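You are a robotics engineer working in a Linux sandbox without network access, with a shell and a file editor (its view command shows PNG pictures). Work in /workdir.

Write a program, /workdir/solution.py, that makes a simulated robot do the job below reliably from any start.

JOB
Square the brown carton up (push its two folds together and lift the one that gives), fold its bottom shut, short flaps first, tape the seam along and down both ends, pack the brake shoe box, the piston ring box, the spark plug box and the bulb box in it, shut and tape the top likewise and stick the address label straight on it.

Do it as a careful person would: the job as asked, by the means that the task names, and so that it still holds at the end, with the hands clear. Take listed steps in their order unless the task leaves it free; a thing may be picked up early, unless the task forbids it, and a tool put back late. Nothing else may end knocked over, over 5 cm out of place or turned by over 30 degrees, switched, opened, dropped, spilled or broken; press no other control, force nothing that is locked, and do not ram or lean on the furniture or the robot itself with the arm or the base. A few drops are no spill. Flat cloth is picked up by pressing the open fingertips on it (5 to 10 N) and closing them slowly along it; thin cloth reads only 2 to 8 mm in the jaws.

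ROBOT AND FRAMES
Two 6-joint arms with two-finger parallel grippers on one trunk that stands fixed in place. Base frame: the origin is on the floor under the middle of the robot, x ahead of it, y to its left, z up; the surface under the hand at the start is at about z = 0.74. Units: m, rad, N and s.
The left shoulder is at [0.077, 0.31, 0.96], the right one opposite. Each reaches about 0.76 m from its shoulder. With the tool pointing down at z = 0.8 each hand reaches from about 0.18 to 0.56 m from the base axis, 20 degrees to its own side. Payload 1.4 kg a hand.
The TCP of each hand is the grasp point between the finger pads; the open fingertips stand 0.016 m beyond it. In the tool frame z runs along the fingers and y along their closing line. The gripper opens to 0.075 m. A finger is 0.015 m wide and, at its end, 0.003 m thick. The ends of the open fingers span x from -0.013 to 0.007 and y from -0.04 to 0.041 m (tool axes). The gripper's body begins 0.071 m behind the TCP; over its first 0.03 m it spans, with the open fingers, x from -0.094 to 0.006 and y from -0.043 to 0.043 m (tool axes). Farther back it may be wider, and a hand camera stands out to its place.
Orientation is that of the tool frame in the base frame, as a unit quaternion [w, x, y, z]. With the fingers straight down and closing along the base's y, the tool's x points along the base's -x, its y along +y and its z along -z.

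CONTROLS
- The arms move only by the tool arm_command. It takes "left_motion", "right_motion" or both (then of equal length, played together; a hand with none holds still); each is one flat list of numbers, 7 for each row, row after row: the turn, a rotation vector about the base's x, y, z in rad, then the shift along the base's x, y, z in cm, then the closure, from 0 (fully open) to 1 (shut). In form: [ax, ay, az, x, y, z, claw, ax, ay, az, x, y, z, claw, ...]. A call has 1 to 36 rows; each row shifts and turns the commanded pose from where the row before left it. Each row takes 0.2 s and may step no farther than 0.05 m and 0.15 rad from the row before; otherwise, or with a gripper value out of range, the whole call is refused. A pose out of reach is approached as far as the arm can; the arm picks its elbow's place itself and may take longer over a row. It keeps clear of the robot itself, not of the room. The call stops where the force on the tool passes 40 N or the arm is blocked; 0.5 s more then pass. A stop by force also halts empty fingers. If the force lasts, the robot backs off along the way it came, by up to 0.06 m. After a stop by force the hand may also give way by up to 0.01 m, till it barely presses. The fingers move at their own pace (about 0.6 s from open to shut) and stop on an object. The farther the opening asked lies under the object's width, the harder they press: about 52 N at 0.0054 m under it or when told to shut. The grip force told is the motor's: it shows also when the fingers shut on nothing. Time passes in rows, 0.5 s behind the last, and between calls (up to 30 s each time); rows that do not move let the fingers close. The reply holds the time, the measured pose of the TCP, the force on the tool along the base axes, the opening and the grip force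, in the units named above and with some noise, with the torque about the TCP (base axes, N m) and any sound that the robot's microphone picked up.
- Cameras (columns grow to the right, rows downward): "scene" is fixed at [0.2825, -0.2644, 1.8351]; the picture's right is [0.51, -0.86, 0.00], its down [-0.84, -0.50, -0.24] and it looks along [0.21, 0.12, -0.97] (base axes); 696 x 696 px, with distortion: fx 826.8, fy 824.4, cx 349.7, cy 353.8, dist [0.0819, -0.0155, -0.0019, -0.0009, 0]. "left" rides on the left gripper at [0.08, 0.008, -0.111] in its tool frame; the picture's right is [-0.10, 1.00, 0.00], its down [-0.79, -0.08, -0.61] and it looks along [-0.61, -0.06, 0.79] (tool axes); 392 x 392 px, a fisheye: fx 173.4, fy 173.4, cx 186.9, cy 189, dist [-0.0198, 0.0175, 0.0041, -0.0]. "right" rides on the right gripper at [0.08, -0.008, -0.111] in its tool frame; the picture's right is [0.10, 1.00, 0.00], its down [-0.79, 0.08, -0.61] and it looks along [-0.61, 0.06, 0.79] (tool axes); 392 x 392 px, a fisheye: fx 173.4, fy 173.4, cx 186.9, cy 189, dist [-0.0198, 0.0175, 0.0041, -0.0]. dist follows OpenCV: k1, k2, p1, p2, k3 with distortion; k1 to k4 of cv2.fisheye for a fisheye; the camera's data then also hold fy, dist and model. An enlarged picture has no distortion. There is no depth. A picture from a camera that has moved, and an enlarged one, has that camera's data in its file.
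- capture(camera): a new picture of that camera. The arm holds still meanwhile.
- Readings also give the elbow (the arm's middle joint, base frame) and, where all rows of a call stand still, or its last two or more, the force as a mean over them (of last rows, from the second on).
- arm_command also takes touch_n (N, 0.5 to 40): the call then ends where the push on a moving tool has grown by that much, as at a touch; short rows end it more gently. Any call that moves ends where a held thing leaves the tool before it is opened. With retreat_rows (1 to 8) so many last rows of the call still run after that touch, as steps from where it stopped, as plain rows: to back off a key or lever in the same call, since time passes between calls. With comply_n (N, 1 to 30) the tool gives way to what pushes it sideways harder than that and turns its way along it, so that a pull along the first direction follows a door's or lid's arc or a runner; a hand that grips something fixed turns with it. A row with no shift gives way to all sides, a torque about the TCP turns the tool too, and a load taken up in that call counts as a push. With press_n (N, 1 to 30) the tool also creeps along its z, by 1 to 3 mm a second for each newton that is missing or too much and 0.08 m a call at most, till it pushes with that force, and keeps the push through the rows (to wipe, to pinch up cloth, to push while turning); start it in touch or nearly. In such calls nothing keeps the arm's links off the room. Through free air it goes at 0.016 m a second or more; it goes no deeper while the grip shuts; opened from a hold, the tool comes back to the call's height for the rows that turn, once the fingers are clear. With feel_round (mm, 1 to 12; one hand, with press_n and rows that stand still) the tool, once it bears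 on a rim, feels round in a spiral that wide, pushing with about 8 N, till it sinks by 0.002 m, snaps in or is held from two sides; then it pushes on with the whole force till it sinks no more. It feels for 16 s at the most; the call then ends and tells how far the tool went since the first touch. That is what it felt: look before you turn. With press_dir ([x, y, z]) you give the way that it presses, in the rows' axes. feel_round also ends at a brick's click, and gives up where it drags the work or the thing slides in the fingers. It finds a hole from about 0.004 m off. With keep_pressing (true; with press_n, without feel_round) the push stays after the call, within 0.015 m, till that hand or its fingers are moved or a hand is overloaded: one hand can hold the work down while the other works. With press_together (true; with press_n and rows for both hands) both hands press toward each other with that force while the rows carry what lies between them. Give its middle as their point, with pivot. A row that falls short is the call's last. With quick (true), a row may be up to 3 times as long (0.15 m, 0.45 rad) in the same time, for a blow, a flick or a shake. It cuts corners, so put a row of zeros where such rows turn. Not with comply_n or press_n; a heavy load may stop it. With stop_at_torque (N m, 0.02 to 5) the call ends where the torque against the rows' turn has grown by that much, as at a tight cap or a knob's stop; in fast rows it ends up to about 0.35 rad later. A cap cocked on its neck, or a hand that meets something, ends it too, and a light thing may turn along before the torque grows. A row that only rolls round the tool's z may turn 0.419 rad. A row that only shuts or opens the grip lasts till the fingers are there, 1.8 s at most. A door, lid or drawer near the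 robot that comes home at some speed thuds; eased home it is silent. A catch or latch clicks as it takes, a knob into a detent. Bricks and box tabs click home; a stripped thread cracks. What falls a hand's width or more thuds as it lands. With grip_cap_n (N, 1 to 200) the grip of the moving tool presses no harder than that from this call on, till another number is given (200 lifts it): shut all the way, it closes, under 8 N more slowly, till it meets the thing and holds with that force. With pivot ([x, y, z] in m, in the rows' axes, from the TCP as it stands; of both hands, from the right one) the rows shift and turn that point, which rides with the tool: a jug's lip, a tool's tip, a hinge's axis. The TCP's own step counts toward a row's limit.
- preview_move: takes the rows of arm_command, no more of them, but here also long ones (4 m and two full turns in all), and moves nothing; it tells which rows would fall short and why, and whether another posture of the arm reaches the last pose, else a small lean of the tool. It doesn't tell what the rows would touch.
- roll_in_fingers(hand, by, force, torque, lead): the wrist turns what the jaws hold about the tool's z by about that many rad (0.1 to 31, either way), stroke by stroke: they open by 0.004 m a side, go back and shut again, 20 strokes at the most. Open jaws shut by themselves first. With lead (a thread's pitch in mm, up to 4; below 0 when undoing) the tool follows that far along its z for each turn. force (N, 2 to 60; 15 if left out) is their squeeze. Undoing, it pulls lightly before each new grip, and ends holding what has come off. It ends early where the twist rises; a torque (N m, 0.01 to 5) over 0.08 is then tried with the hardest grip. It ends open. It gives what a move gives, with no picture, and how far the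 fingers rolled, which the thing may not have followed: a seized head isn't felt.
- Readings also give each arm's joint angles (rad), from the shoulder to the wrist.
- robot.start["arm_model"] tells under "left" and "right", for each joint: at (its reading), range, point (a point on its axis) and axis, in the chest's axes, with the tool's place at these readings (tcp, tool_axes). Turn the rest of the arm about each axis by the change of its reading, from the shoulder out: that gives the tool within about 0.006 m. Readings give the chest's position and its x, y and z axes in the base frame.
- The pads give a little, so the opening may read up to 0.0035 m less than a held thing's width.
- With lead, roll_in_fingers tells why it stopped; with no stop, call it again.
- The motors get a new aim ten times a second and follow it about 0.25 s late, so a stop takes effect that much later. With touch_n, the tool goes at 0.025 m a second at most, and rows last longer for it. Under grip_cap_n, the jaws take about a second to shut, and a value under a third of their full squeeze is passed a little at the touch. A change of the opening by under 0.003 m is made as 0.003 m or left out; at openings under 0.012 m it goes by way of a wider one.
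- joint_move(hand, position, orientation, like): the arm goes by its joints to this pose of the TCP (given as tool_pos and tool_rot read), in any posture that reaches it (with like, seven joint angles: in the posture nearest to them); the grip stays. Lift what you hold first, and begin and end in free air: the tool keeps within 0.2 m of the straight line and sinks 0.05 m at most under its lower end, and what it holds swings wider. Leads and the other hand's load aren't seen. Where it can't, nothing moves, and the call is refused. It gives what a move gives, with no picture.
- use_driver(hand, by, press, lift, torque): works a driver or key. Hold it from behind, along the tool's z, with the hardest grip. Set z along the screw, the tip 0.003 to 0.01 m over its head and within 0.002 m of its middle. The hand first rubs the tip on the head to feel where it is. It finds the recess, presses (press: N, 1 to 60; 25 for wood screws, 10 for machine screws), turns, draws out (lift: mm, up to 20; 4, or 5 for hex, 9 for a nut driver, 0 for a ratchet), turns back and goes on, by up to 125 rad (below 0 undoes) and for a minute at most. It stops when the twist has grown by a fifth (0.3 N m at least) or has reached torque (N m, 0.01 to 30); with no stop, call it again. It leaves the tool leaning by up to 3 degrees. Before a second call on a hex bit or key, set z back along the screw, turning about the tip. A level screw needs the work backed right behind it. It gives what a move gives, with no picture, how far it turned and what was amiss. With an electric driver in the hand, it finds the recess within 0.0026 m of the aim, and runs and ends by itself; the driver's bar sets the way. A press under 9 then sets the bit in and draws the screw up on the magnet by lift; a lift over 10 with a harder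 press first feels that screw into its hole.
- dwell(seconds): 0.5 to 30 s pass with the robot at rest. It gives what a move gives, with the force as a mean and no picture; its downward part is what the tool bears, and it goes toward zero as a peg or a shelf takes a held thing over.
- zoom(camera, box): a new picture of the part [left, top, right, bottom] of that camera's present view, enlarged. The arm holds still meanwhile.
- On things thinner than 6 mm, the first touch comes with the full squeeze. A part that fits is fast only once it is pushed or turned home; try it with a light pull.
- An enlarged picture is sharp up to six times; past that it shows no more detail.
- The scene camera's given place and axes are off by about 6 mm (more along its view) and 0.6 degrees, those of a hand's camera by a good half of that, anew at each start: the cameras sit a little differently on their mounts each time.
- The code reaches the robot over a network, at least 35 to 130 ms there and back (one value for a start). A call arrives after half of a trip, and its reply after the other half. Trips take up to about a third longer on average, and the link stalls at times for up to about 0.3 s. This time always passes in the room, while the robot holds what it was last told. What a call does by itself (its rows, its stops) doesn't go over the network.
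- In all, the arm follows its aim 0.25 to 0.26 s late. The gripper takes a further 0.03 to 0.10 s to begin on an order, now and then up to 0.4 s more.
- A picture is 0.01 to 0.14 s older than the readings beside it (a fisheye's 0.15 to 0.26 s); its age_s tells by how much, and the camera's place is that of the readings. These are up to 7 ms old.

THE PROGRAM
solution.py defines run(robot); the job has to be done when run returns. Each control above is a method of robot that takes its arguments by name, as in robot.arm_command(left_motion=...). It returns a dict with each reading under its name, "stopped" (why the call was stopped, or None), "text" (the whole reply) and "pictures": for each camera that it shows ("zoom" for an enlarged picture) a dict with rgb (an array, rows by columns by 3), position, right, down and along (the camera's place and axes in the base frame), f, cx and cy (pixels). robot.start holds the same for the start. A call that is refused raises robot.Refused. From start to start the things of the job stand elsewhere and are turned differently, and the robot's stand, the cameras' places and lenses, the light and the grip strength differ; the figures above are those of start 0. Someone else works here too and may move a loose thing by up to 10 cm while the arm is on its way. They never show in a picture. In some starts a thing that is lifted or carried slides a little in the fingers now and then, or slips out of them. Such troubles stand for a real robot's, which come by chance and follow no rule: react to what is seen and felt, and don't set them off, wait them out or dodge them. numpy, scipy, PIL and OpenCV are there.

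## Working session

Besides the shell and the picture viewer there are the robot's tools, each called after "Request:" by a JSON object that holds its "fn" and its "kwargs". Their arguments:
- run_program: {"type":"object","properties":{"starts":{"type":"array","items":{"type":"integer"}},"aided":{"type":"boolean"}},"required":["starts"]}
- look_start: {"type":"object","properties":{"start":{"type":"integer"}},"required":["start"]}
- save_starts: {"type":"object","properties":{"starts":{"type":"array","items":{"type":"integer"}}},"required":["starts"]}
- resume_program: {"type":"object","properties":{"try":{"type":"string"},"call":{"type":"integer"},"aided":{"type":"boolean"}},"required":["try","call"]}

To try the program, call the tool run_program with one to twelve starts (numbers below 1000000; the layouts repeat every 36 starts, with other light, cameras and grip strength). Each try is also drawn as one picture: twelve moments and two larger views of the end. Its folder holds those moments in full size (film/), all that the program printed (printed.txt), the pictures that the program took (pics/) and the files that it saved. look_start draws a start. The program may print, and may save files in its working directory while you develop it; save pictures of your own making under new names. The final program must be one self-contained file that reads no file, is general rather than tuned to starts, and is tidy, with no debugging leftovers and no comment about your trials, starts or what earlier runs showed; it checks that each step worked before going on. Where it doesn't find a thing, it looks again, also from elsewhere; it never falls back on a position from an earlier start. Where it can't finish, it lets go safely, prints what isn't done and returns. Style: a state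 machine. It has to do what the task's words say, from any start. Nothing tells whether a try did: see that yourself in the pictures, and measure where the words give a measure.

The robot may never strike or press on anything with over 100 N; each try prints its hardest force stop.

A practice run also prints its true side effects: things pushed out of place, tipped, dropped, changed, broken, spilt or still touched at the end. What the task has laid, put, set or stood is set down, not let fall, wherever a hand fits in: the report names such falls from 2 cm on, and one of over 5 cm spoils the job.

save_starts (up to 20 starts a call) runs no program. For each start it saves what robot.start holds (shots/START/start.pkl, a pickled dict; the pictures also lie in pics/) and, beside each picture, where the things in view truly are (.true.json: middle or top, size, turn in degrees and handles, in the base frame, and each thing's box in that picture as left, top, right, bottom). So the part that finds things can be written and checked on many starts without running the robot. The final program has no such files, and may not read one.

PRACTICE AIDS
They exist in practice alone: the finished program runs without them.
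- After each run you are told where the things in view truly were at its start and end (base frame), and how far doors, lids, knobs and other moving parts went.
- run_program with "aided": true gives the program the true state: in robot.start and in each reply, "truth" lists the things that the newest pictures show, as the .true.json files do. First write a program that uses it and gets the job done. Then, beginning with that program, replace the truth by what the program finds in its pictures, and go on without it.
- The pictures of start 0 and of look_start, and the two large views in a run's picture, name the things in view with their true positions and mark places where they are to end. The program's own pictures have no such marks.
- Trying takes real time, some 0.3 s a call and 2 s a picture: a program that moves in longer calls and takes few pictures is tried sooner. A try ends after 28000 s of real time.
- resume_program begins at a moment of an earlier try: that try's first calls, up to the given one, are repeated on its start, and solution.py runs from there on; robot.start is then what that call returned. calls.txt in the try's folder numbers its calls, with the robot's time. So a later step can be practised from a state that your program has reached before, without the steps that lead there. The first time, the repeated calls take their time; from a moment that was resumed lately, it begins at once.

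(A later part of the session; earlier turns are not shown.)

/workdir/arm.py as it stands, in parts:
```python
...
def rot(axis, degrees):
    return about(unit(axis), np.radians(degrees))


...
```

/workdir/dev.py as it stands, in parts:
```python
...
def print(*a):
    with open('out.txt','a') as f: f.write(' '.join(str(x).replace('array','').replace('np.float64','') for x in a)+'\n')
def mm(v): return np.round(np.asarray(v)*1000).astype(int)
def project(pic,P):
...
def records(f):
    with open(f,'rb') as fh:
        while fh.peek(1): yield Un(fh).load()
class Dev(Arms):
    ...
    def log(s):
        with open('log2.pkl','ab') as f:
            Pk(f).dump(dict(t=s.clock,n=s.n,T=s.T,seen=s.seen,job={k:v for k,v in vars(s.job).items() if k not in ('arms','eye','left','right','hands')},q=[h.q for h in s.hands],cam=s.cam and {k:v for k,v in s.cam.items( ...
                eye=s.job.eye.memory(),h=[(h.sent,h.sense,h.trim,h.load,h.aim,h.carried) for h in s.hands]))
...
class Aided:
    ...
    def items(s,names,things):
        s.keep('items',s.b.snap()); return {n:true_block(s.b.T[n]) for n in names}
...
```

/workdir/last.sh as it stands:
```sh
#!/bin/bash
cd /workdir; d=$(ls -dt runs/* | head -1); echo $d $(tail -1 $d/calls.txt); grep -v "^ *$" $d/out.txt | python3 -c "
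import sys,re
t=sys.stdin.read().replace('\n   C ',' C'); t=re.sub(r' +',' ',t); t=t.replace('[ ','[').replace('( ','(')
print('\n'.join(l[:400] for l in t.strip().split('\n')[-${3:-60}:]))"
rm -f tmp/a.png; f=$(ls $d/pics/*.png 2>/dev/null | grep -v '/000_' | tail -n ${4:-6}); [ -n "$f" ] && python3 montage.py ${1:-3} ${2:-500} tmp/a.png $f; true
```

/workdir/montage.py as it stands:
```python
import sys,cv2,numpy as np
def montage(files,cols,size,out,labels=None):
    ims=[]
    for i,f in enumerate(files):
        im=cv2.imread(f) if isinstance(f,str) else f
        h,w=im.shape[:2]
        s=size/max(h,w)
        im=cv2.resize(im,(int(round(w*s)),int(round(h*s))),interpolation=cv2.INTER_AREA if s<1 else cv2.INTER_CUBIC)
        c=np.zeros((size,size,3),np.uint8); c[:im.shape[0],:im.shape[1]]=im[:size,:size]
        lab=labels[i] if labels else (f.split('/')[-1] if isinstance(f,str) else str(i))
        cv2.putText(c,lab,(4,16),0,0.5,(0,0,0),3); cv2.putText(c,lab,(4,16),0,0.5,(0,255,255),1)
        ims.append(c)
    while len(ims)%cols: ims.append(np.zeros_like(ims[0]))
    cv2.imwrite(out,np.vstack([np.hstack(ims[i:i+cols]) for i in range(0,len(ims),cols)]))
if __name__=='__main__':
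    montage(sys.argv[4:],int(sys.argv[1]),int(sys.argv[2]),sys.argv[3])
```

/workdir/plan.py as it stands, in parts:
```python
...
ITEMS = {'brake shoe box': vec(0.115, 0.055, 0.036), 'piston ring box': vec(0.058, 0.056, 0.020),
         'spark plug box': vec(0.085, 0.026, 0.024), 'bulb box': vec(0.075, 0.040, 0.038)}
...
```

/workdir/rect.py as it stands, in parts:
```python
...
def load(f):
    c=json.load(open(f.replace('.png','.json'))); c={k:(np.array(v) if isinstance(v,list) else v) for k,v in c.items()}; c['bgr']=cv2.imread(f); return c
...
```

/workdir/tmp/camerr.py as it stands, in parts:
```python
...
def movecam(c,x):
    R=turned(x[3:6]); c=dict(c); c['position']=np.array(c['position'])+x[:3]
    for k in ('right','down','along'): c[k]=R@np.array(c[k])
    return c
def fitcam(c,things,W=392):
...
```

Request:
{"fn": "run_program", "kwargs": {"starts": [20,8,32], "aided": true}}

```text
start 20: the program ran to its end; ended at 99 s after 71 calls; force stops 0; side effects: none; picture: runs/081_start20/film.png
truly, at the start (base frame, m): brown carton middle [0.45, -0.165, 0.742], turned -90.0 degrees; brake shoe box middle [0.313, 0.063, 0.758], turned -77.0 degrees; brown carton inside top [0.405, -0.165, 0.828], turned -90.0 degrees; piston ring box middle [0.407, 0.212, 0.75], turned 168.0 degrees; spark plug box middle [0.509, 0.239, 0.752], turned 155.0 degrees; bulb box middle [0.638, -0.043, 0.759], turned 2.0 degrees; address label middle [0.635, 0.15, 0.815], turned -90.0 degrees; brown carton front bottom flap middle [0.356, -0.165, 0.742], turned to 0.0 degrees (shut 90.0, open 0.0); brown carton left bottom flap middle [0.36, -0.13, 0.749], turned to 0.0 degrees (shut 90.0, open 0.0); brown carton left wall middle [0.45, -0.13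, 0.749], turned to 2.0 degrees (shut 90.0, open 0.0); brown carton back bottom flap middle [0.356, -0.335, 0.752], turned to 0.0 degrees (shut 90.0, open 0.0); brown carton back wall middle [0.45, -0.335, 0.752], turned to 178.0 degrees (shut 90.0, open 0.0); brown carton left top flap middle [0.54, -0.13, 0.749], turned to 0.0 degrees (shut 90.0, open 0.0); brown carton front top flap middle [0.544, -0.165, 0.742], turned to 0.0 degrees (shut 90.0, open 0.0); brown carton back top flap middle [0.544, -0.335, 0.752], turned to 0.0 degrees (shut 90.0, open 0.0); label feeder middle [0.661, 0.15, 0.777], turned -90.0 degrees
truly, at the end (base frame, m): brown carton middle [0.45, -0.165, 0.742], turned -90.0 degrees; brake shoe box middle [0.313, 0.063, 0.758], turned -77.0 degrees; brown carton inside top [0.405, -0.165, 0.828], turned -90.0 degrees; piston ring box middle [0.407, 0.212, 0.75], turned 168.0 degrees; spark plug box middle [0.509, 0.239, 0.752], turned 155.0 degrees; bulb box middle [0.638, -0.043, 0.759], turned 2.0 degrees; address label middle [0.635, 0.15, 0.815], turned -90.0 degrees; brown carton right bottom flap middle [0.36, -0.37, 0.745], turned to -0.0 degrees (shut 90.0, open 0.0); brown carton back bottom flap middle [0.356, -0.335, 0.752], turned to 0.0 degrees (shut 90.0, open 0.0); brown carton back wall middle [0.45, -0.335, 0.752], turned to 178.0 degrees (shut 90.0, open 0.0); red tape gun middle [0.484, -0.596, 0.769], turned 10.0 degrees
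truly, parts that move: brown carton front bottom flap turns from 90 (shut) to 0 (open) degrees: 0 at the start, 0 to 0 on the way, 0 at the end; brown carton left bottom flap turns from 90 (shut) to 0 (open) degrees: 0 at the start, 0 to 0 on the way, 0 at the end; brown carton left wall turns from 90 (shut) to 0 (open) degrees: 2 at the start, 2 to 2 on the way, 2 at the end; brown carton back bottom flap turns from 90 (shut) to 0 (open) degrees: 0 at the start, 0 to 0 on the way, 0 at the end; brown carton back wall turns from 90 (shut) to 0 (open) degrees: 178 at the start, 178 to 178 on the way, 178 at the end; brown carton left top flap turns from 90 (shut) to 0 (open) degrees: 0 at the start, 0 to 0 on the way, 0 at the end; brown carton front top flap turns from 90 (shut) to 0 (open) degrees: 0 at the start, 0 to 0 on the way, 0 at the end; brown carton back top flap turns from 90 (shut) to 0 (open) degrees: 0 at the start, 0 to 0 on the way, 0 at the end

start 8: the program ran to its end; ended at 98 s after 72 calls; force stops 0; side effects: none; picture: runs/081_start8/film.png
truly, at the start (base frame, m): brown carton middle [0.323, -0.132, 0.742], turned -86.0 degrees; brake shoe box middle [0.281, 0.149, 0.758], turned 123.0 degrees; brown carton inside top [0.278, -0.135, 0.828], turned -86.0 degrees; piston ring box middle [0.446, 0.167, 0.75], turned -174.0 degrees; spark plug box middle [0.58, 0.018, 0.752], turned -55.0 degrees; bulb box middle [0.41, 0.064, 0.759], turned 72.0 degrees; address label middle [0.603, 0.218, 0.815], turned -107.0 degrees; brown carton left wall middle [0.32, -0.097, 0.749], turned to 2.0 degrees (shut 90.0, open 0.0); brown carton left bottom flap middle [0.23, -0.103, 0.749], turned to 0.0 degrees (shut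 90.0, open 0.0); brown carton front bottom flap middle [0.229, -0.139, 0.742], turned to 0.0 degrees (shut 90.0, open 0.0); brown carton left top flap middle [0.41, -0.09, 0.749], turned to 0.0 degrees (shut 90.0, open 0.0); brown carton front top flap middle [0.416, -0.125, 0.742], turned to 0.0 degrees (shut 90.0, open 0.0); brown carton back wall middle [0.335, -0.301, 0.752], turned to 178.0 degrees (shut 90.0, open 0.0); brown carton back bottom flap middle [0.241, -0.308, 0.752], turned to 0.0 degrees (shut 90.0, open 0.0); brown carton back top flap middle [0.428, -0.294, 0.752], turned to 0.0 degrees (shut 90.0, open 0.0)
truly, at the end (base frame, m): brown carton middle [0.323, -0.132, 0.742], turned -86.0 degrees; brake shoe box middle [0.281, 0.149, 0.758], turned 123.0 degrees; brown carton inside top [0.278, -0.135, 0.828], turned -86.0 degrees; piston ring box middle [0.446, 0.167, 0.75], turned -174.0 degrees; spark plug box middle [0.58, 0.018, 0.752], turned -55.0 degrees; bulb box middle [0.41, 0.064, 0.759], turned 72.0 degrees; address label middle [0.603, 0.218, 0.815], turned -107.0 degrees; brown carton back bottom flap middle [0.241, -0.308, 0.752], turned to 0.0 degrees (shut 90.0, open 0.0); brown carton back wall middle [0.335, -0.301, 0.752], turned to 178.0 degrees (shut 90.0, open 0.0); red tape gun middle [0.447, -0.564, 0.769], turned -3.0 degrees; brown carton back top flap middle [0.428, -0.294, 0.752], turned to 0.0 degrees (shut 90.0, open 0.0); brown carton front bottom flap middle [0.229, -0.139, 0.742], turned to 0.0 degrees (shut 90.0, open 0.0)
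truly, parts that move: brown carton left wall turns from 90 (shut) to 0 (open) degrees: 2 at the start, 2 to 2 on the way, 2 at the end; brown carton left bottom flap turns from 90 (shut) to 0 (open) degrees: 0 at the start, 0 to 0 on the way, 0 at the end; brown carton front bottom flap turns from 90 (shut) to 0 (open) degrees: 0 at the start, 0 to 0 on the way, 0 at the end; brown carton left top flap turns from 90 (shut) to 0 (open) degrees: 0 at the start, 0 to 0 on the way, 0 at the end; brown carton front top flap turns from 90 (shut) to 0 (open) degrees: 0 at the start, 0 to 0 on the way, 0 at the end; brown carton back wall turns from 90 (shut) to 0 (open) degrees: 178 at the start, 178 to 178 on the way, 178 at the end; brown carton back bottom flap turns from 90 (shut) to 0 (open) degrees: 0 at the start, 0 to 0 on the way, 0 at the end; brown carton back top flap turns from 90 (shut) to 0 (open) degrees: 0 at the start, 0 to 0 on the way, 0 at the end

start 32: the program ran to its end; ended at 102 s after 72 calls; force stops 0; side effects: none; picture: runs/081_start32/film.png
truly, at the start (base frame, m): brown carton middle [0.417, -0.263, 0.742], turned -85.0 degrees; brake shoe box middle [0.292, 0.103, 0.758], turned 126.0 degrees; brown carton inside top [0.372, -0.267, 0.828], turned -85.0 degrees; piston ring box middle [0.428, 0.148, 0.75], turned -107.0 degrees; spark plug box middle [0.344, -0.057, 0.752], turned -152.0 degrees; bulb box middle [0.453, -0.008, 0.759], turned 84.0 degrees; address label middle [0.599, 0.129, 0.815], turned -56.0 degrees; brown carton left bottom flap middle [0.324, -0.235, 0.749], turned to 0.0 degrees (shut 90.0, open 0.0); brown carton left wall middle [0.414, -0.228, 0.749], turned to 2.0 degrees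 (shut 90.0, open 0.0); brown carton front bottom flap middle [0.323, -0.271, 0.742], turned to 0.0 degrees (shut 90.0, open 0.0); brown carton left top flap middle [0.503, -0.221, 0.749], turned to 0.0 degrees (shut 90.0, open 0.0); brown carton front top flap middle [0.51, -0.255, 0.742], turned to 0.0 degrees (shut 90.0, open 0.0); brown carton back bottom flap middle [0.337, -0.44, 0.752], turned to 0.0 degrees (shut 90.0, open 0.0); brown carton back wall middle [0.431, -0.432, 0.752], turned to 178.0 degrees (shut 90.0, open 0.0); brown carton back top flap middle [0.524, -0.425, 0.752], turned to 0.0 degrees (shut 90.0, open 0.0); leaflet middle [0.769, -0.204, 0.873], turned -99.0 degrees
truly, at the end (base frame, m): brown carton middle [0.417, -0.263, 0.742], turned -85.0 degrees; brake shoe box middle [0.292, 0.103, 0.758], turned 126.0 degrees; brown carton inside top [0.372, -0.267, 0.828], turned -85.0 degrees; piston ring box middle [0.428, 0.148, 0.75], turned -107.0 degrees; spark plug box middle [0.344, -0.057, 0.752], turned -152.0 degrees; bulb box middle [0.453, -0.008, 0.759], turned 84.0 degrees; address label middle [0.599, 0.129, 0.815], turned -56.0 degrees; brown carton back bottom flap middle [0.337, -0.44, 0.752], turned to 0.0 degrees (shut 90.0, open 0.0); brown carton back wall middle [0.431, -0.432, 0.752], turned to 178.0 degrees (shut 90.0, open 0.0); brown carton front bottom flap middle [0.323, -0.271, 0.742], turned to 0.0 degrees (shut 90.0, open 0.0); brown carton left bottom flap middle [0.324, -0.235, 0.749], turned to 0.0 degrees (shut 90.0, open 0.0); brown carton back top flap middle [0.524, -0.425, 0.752], turned to 0.0 degrees (shut 90.0, open 0.0); brown carton left wall middle [0.414, -0.228, 0.749], turned to 2.0 degrees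 (shut 90.0, open 0.0); red tape gun middle [0.504, -0.656, 0.769], turned 22.0 degrees
truly, parts that move: brown carton left bottom flap turns from 90 (shut) to 0 (open) degrees: 0 at the start, 0 to 0 on the way, 0 at the end; brown carton left wall turns from 90 (shut) to 0 (open) degrees: 2 at the start, 2 to 2 on the way, 2 at the end; brown carton front bottom flap turns from 90 (shut) to 0 (open) degrees: 0 at the start, 0 to 0 on the way, 0 at the end; brown carton left top flap turns from 90 (shut) to 0 (open) degrees: 0 at the start, 0 to 0 on the way, 0 at the end; brown carton front top flap turns from 90 (shut) to 0 (open) degrees: 0 at the start, 0 to 0 on the way, 0 at the end; brown carton back bottom flap turns from 90 (shut) to 0 (open) degrees: 0 at the start, 0 to 0 on the way, 0 at the end; brown carton back wall turns from 90 (shut) to 0 (open) degrees: 178 at the start, 178 to 178 on the way, 178 at the end; brown carton back top flap turns from 90 (shut) to 0 (open) degrees: 0 at the start, 0 to 0 on the way, 0 at the end
```

```bash
cd /workdir; ls -dt runs/* | head -3; ./last.sh 4 392 10 12; stat -c '%y %n' runs/08[1-3]*/calls.txt runs/08[1-3]*/pics/000_left.png
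```

```text
runs/081_start32
runs/081_start8
runs/081_start20
runs/081_start32 72 102.3 s arm_command
edges 0.222 0.348 C [424 -348 747] y5 p90 th2
1970-01-01 00:00:00.000000000 +0000 runs/081_start20/calls.txt
1970-01-01 00:00:00.000000000 +0000 runs/081_start32/calls.txt
1970-01-01 00:00:00.000000000 +0000 runs/081_start8/calls.txt
1970-01-01 00:00:00.000000000 +0000 runs/081_start20/pics/000_left.png
1970-01-01 00:00:00.000000000 +0000 runs/081_start32/pics/000_left.png
1970-01-01 00:00:00.000000000 +0000 runs/081_start8/pics/000_left.png
```

View /workdir/tmp/a.png

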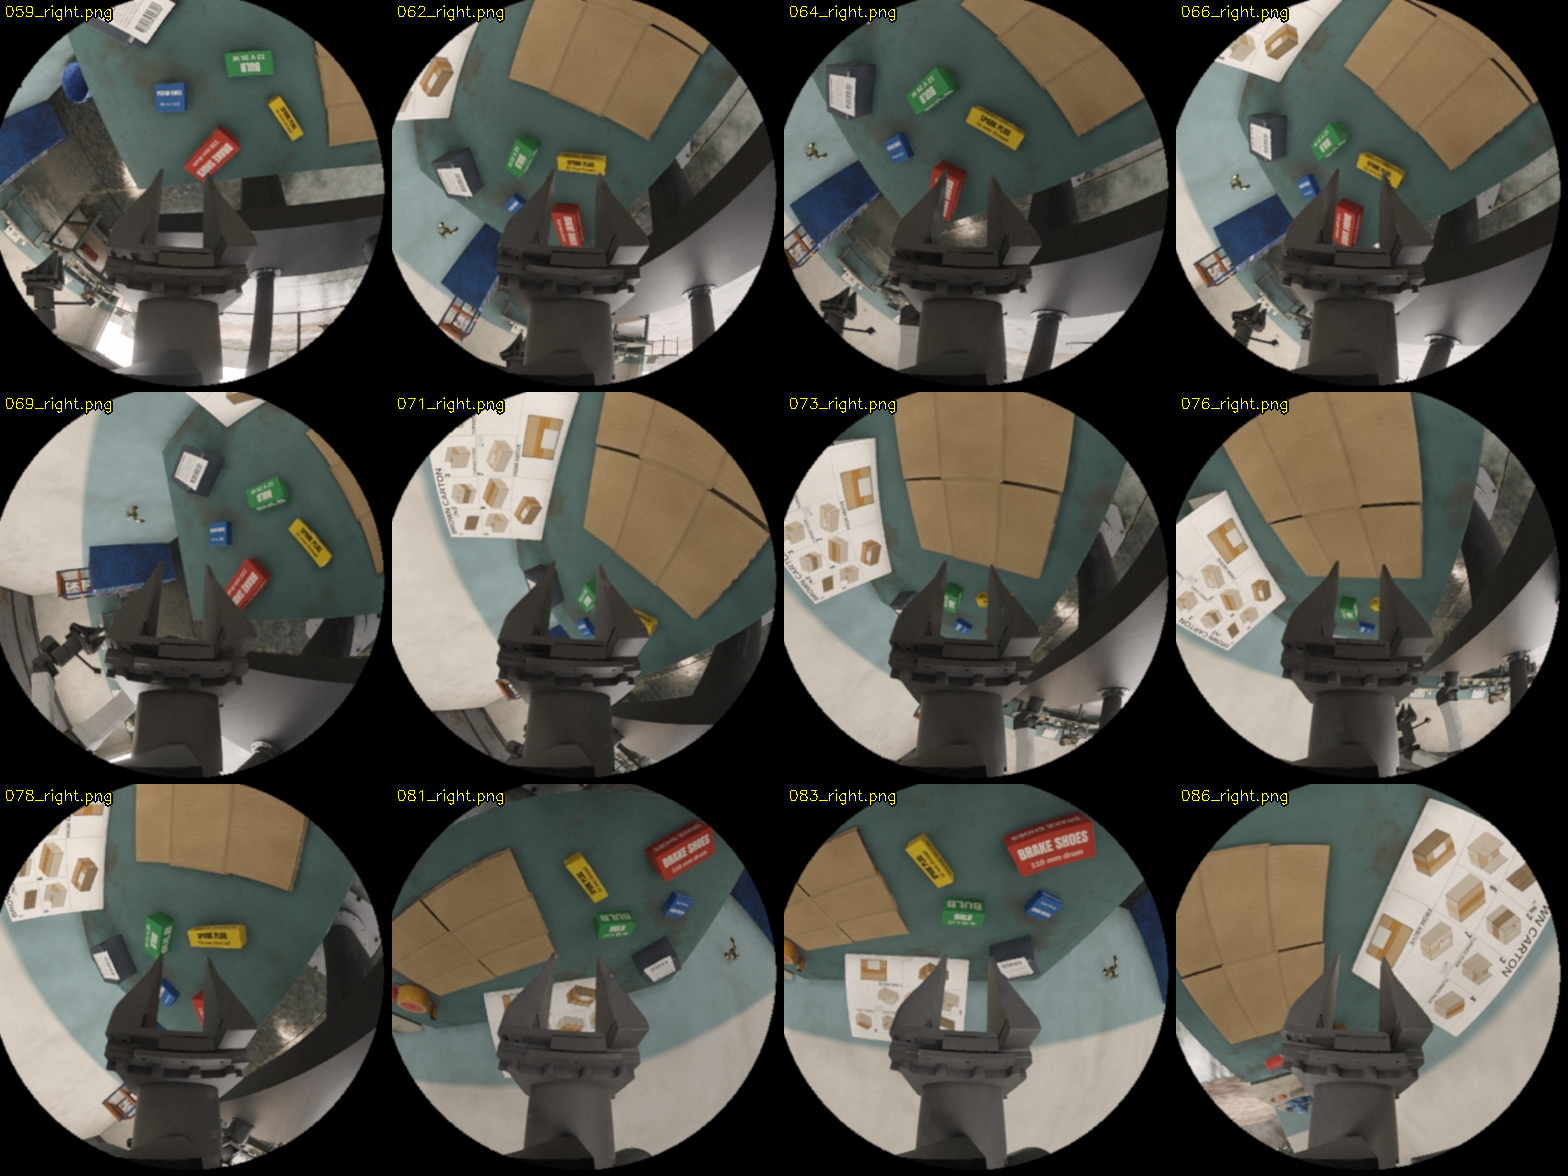

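```bash
cd /workdir; cat > tmp/col.py <<'P'
from camerr import *
import matplotlib; matplotlib.use('Agg'); import matplotlib.pyplot as plt
P
python3 -c "import matplotlib" 2>&1; cat plot.py | head -20; cat > tmp/col.py <<'P'
from camerr import *
rows={}
def pix(im,c,P):
    uv=np.round(project(c,P)).astype(int); ok=(uv>5).all(1)&(uv<im.shape[0]-5).all(1); return im[uv[ok,1],uv[ok,0]]
def top(t,k=0.9):
    g=np.array([(x,y,0.5) for x in np.linspace(-.5,.5,15)*k for y in np.linspace(-.5,.5,15)*k]); return np.array(t['centre'])+(g*t['size'])@rot(Z,t['yaw']).T
fits={}
for n in range(36):
    c=json.load(open('shots/%d/pics/000_scene.json'%n)); T=json.load(open('shots/%d/pics/000_scene.true.json'%n))['things']
    r=fitcam(c,T,696)
    if r: c=movecam(c,r[0]); fits[n]=r[0]
    im=cv2.imread('shots/%d/pics/000_scene.png'%n)[...,::-1].astype(float)+1
    g=np.array([(x,y,0.74) for x in np.arange(0.38,0.65,0.01) for y in np.arange(-0.5,0.28,0.01)]); p=pix(im,c,g)
    p=p[(p[:,1]/p[:,0]>1.12)&(p[:,2]/p[:,1]<1.25)&(p[:,2]/p[:,1]>0.75)]; tb=np.median(p,0)
    rows.setdefault('table',[]).append(tb)
    for t in T:
        if t['name'] in list(ITEMS)+['address label','brown carton','label feeder']:
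            P=top(t)
            if t['name']=='label feeder': P=P[abs((P-t['centre'])@rot(Z,t['yaw'])[:,0])>0.044]
            p=pix(im,c,P)
            if len(p)>30: rows.setdefault(t['name'],[]).append(np.r_[np.median(p,0),tb])
for k,v in rows.items():
    v=np.array(v); L=np.log(v)
    if k=='table': d=np.column_stack([L[:,0]-L[:,1],L[:,2]-L[:,1],L[:,1]]); print(k,np.median(v,0),'\n',np.percentile(d,[0,10,50,90,100],axis=0).T)
    else:
        d=L[:,:3]-L[:,3:]; d=np.column_stack([d[:,0]-d[:,1],d[:,2]-d[:,1],d[:,1]]); print(k,len(v),np.median(v[:,:3],0),'\n',np.percentile(d,[0,10,50,90,100],axis=0).T)
F=np.array(list(fits.values())); print(len(F),mm(F[:,:3].std(0)),np.degrees(F[:,3:].std(0))); pickle.dump(fits,open('tmp/scenefit.pkl','wb'))
P
python3 tmp/col.py; python3 montage.py 6 300 tmp/a.png $(for i in $(seq 0 23); do echo shots/$i/pics/000_scene.png; done)
```

```text
Traceback (most recent call last):
  File "<string>", line 1, in <module>
    import matplotlib
ModuleNotFoundError: No module named 'matplotlib'
import cv2,numpy as np
def plot(x,y,S=300,xl=None,yl=None,t=''):
    im=np.full((S,S,3),255,np.uint8); x=np.array(x);y=np.array(y)
    xl=xl or (x.min(),x.max()); yl=yl or (y.min(),y.max())
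    f=lambda a,b:(int((a-xl[0])/(xl[1]-xl[0])*(S-10)+5),int(S-5-(b-yl[0])/(yl[1]-yl[0])*(S-10)))
    cv2.line(im,f(xl[0],0),f(xl[1],0),(200,200,200));cv2.line(im,f(0,yl[0]),f(0,yl[1]),(200,200,200)); cv2.rectangle(im,(0,0),(S-1,S-1),(0,0,0))
    for a,b in zip(x,y): cv2.circle(im,f(a,b),1,(200,0,0),-1)
    cv2.putText(im,'%s x%.2f..%.2f y%.3f..%.3f'%(t,*xl,*yl),(4,12),0,0.4,(0,0,0)); return im
table [79. 97. 90.] 
 [[-0.263 -0.242 -0.22  -0.194 -0.138]
 [-0.126 -0.103 -0.076 -0.055 -0.032]
 [ 4.419  4.472  4.575  4.682  4.942]]
brown carton 34 [142.5 120.   86. ] 
 [[ 0.252  0.372  0.387  0.403  0.413]
 [-0.297 -0.283 -0.256 -0.238  0.005]
 [-0.239  0.173  0.212  0.251  0.26 ]]
brake shoe box 36 [159.5  64.5  52.5] 
 [[ 0.249  1.012  1.124  1.194  1.21 ]
 [-0.21  -0.19  -0.166 -0.109 -0.01 ]
 [-0.63  -0.474 -0.413 -0.284  0.   ]]
piston ring box 36 [ 56.   94.5 138.5] 
 [[-0.351 -0.339 -0.306 -0.28   0.258]
 [-0.031  0.438  0.465  0.485  0.489]
 [-0.608 -0.097 -0.054  0.005  0.042]]
spark plug box 36 [178.  157.   40.5] 
 [[ 0.229  0.32   0.343  0.361  0.371]
 [-1.419 -1.382 -1.284 -1.097  0.033]
 [-0.584  0.339  0.464  0.532  0.623]]
bulb box 36 [ 68.  131.   80.5] 
 [[-0.487 -0.472 -0.429 -0.077  0.217]
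 [-0.453 -0.442 -0.412 -0.194  0.066]
 [-0.662  0.186  0.277  0.329  0.639]]
address label 36 [199.  196.5 192.5] 
 [[ 0.197  0.215  0.225  0.242  0.265]
 [-0.001  0.034  0.045  0.055  0.066]
 [-0.458  0.636  0.691  0.755  0.784]]
label feeder 9 [78. 81. 83.] 
 [[ 0.155  0.161  0.172  0.197  0.248]
 [ 0.008  0.063  0.092  0.105  0.109]
 [-0.254 -0.212 -0.178 -0.131 -0.116]]
36 [7 5 6] [0.467 0.436 0.321]
```

View /workdir/tmp/a.png

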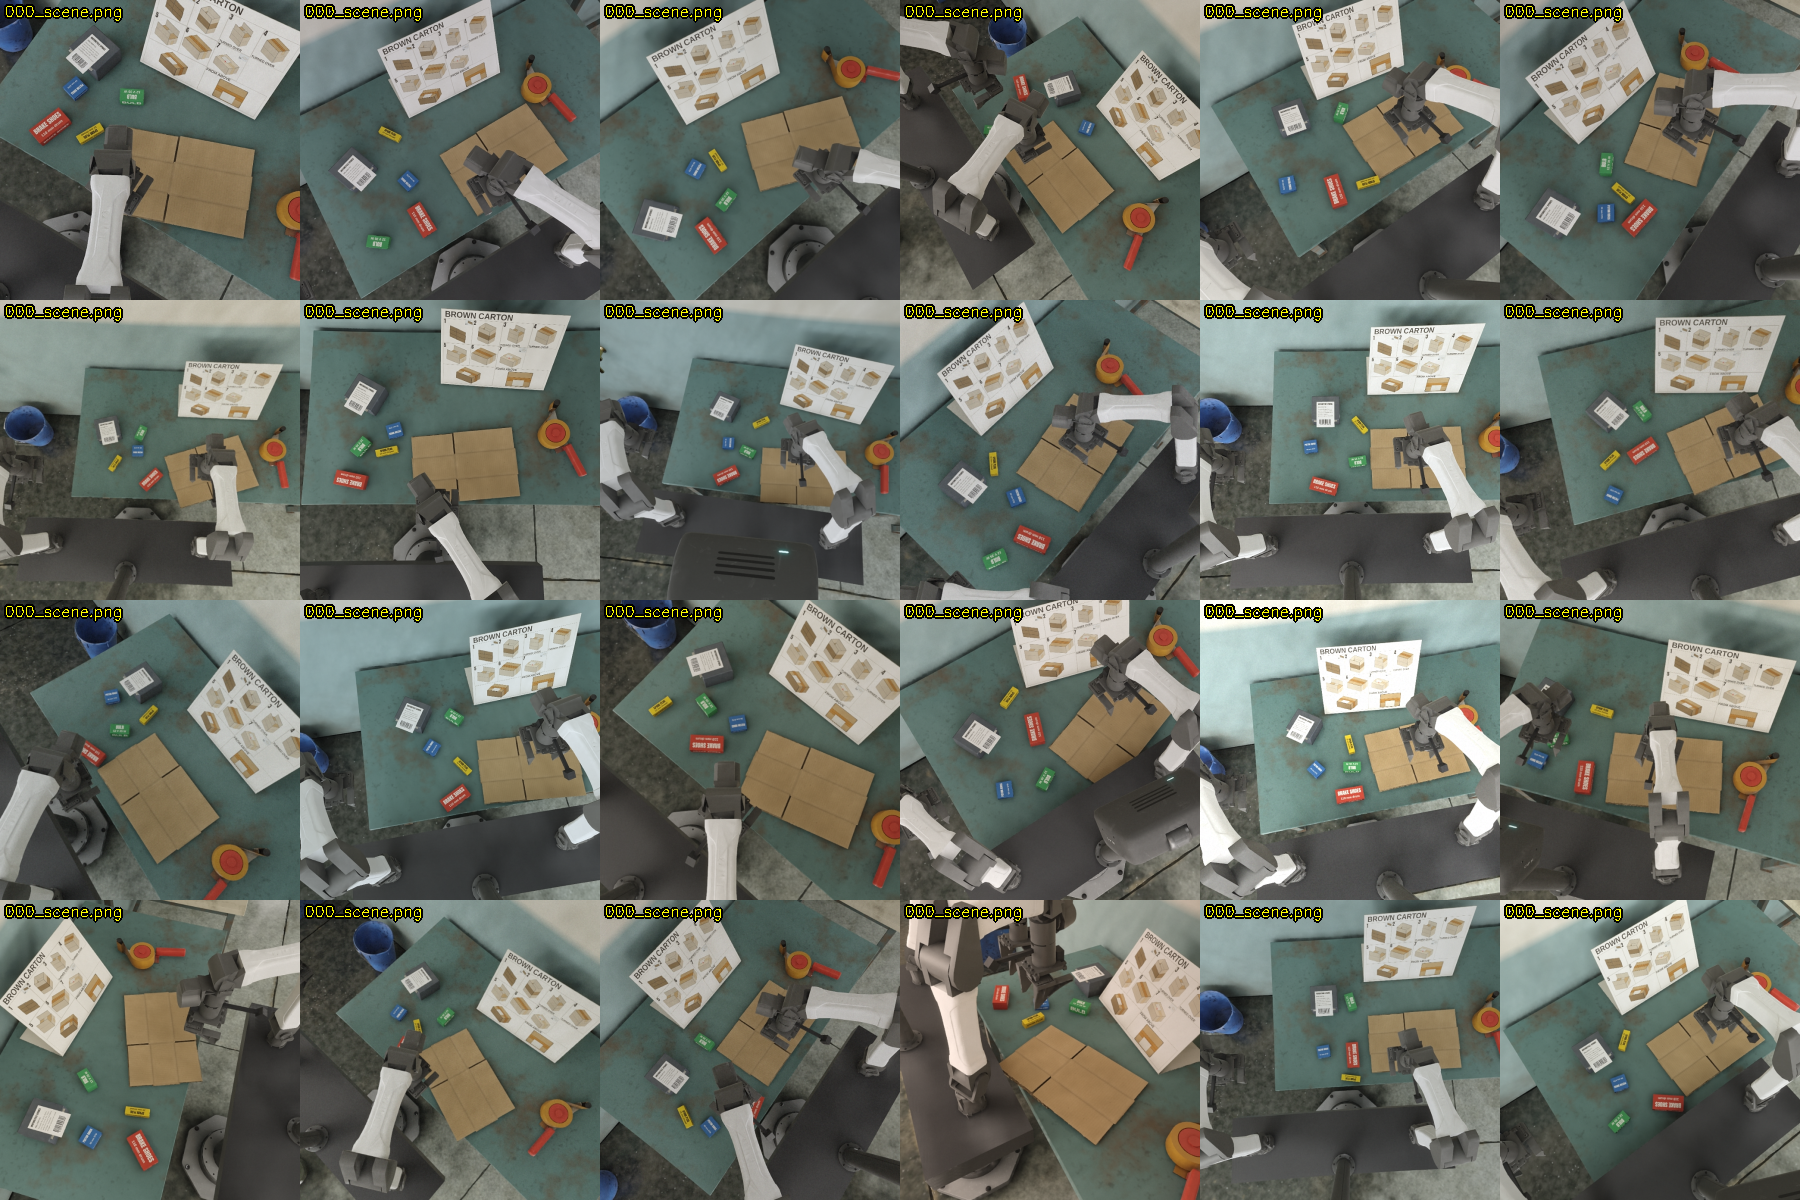

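```bash
cd /workdir; cat > tmp/col2.py <<'P'
from camerr import *
def hist(ims):
    H=np.zeros((500,500))
    for im in ims:
        L=np.log(cv2.GaussianBlur(im,(0,0),0.8).astype(float)+3); a,b=L[...,0]-L[...,1],L[...,2]-L[...,1]
        ok=(a<-0.1)&(a>-0.4)&(abs(b+0.06)<0.15)&(L[...,1]>3.8)&(L[...,1]<4.9); a0,b0=np.median(a[ok])+0.22,np.median(b[ok])+0.05
        k=im.max(2)>35
        H+=np.histogram2d(-(b-b0)[k],(a-a0)[k],bins=500,range=((-0.8,1.7),(-1.1,1.4)))[0]
    H=np.log1p(H); H=cv2.applyColorMap((255*H/H.max()).astype(np.uint8),cv2.COLORMAP_INFERNO)
    for v in np.arange(-1,1.6,0.5): cv2.line(H,(int((v+1.1)*200),0),(int((v+1.1)*200),499),(90,90,90)); cv2.line(H,(0,int((v+0.8)*200)),(499,int((v+0.8)*200)),(90,90,90))
    return H
dec=lambda r: cv2.imdecode(r['pic']['rgb'],1)
A=[dec(r) for f in glob.glob('runs/07[289]*/looks.pkl') for r in records(f) if r['what'] in('carton','moved')]
B=[dec(r) for f in glob.glob('runs/081*/looks.pkl') for r in records(f) if r['what']=='posture']
C=[cv2.imread(f)[...,::-1] for f in glob.glob('shots/*/pics/000_scene.png')]
cv2.imwrite('tmp/a.png',np.hstack([hist(A),hist(B),hist(C)]))
P
python3 tmp/col2.py
```

```text
(no output)
```

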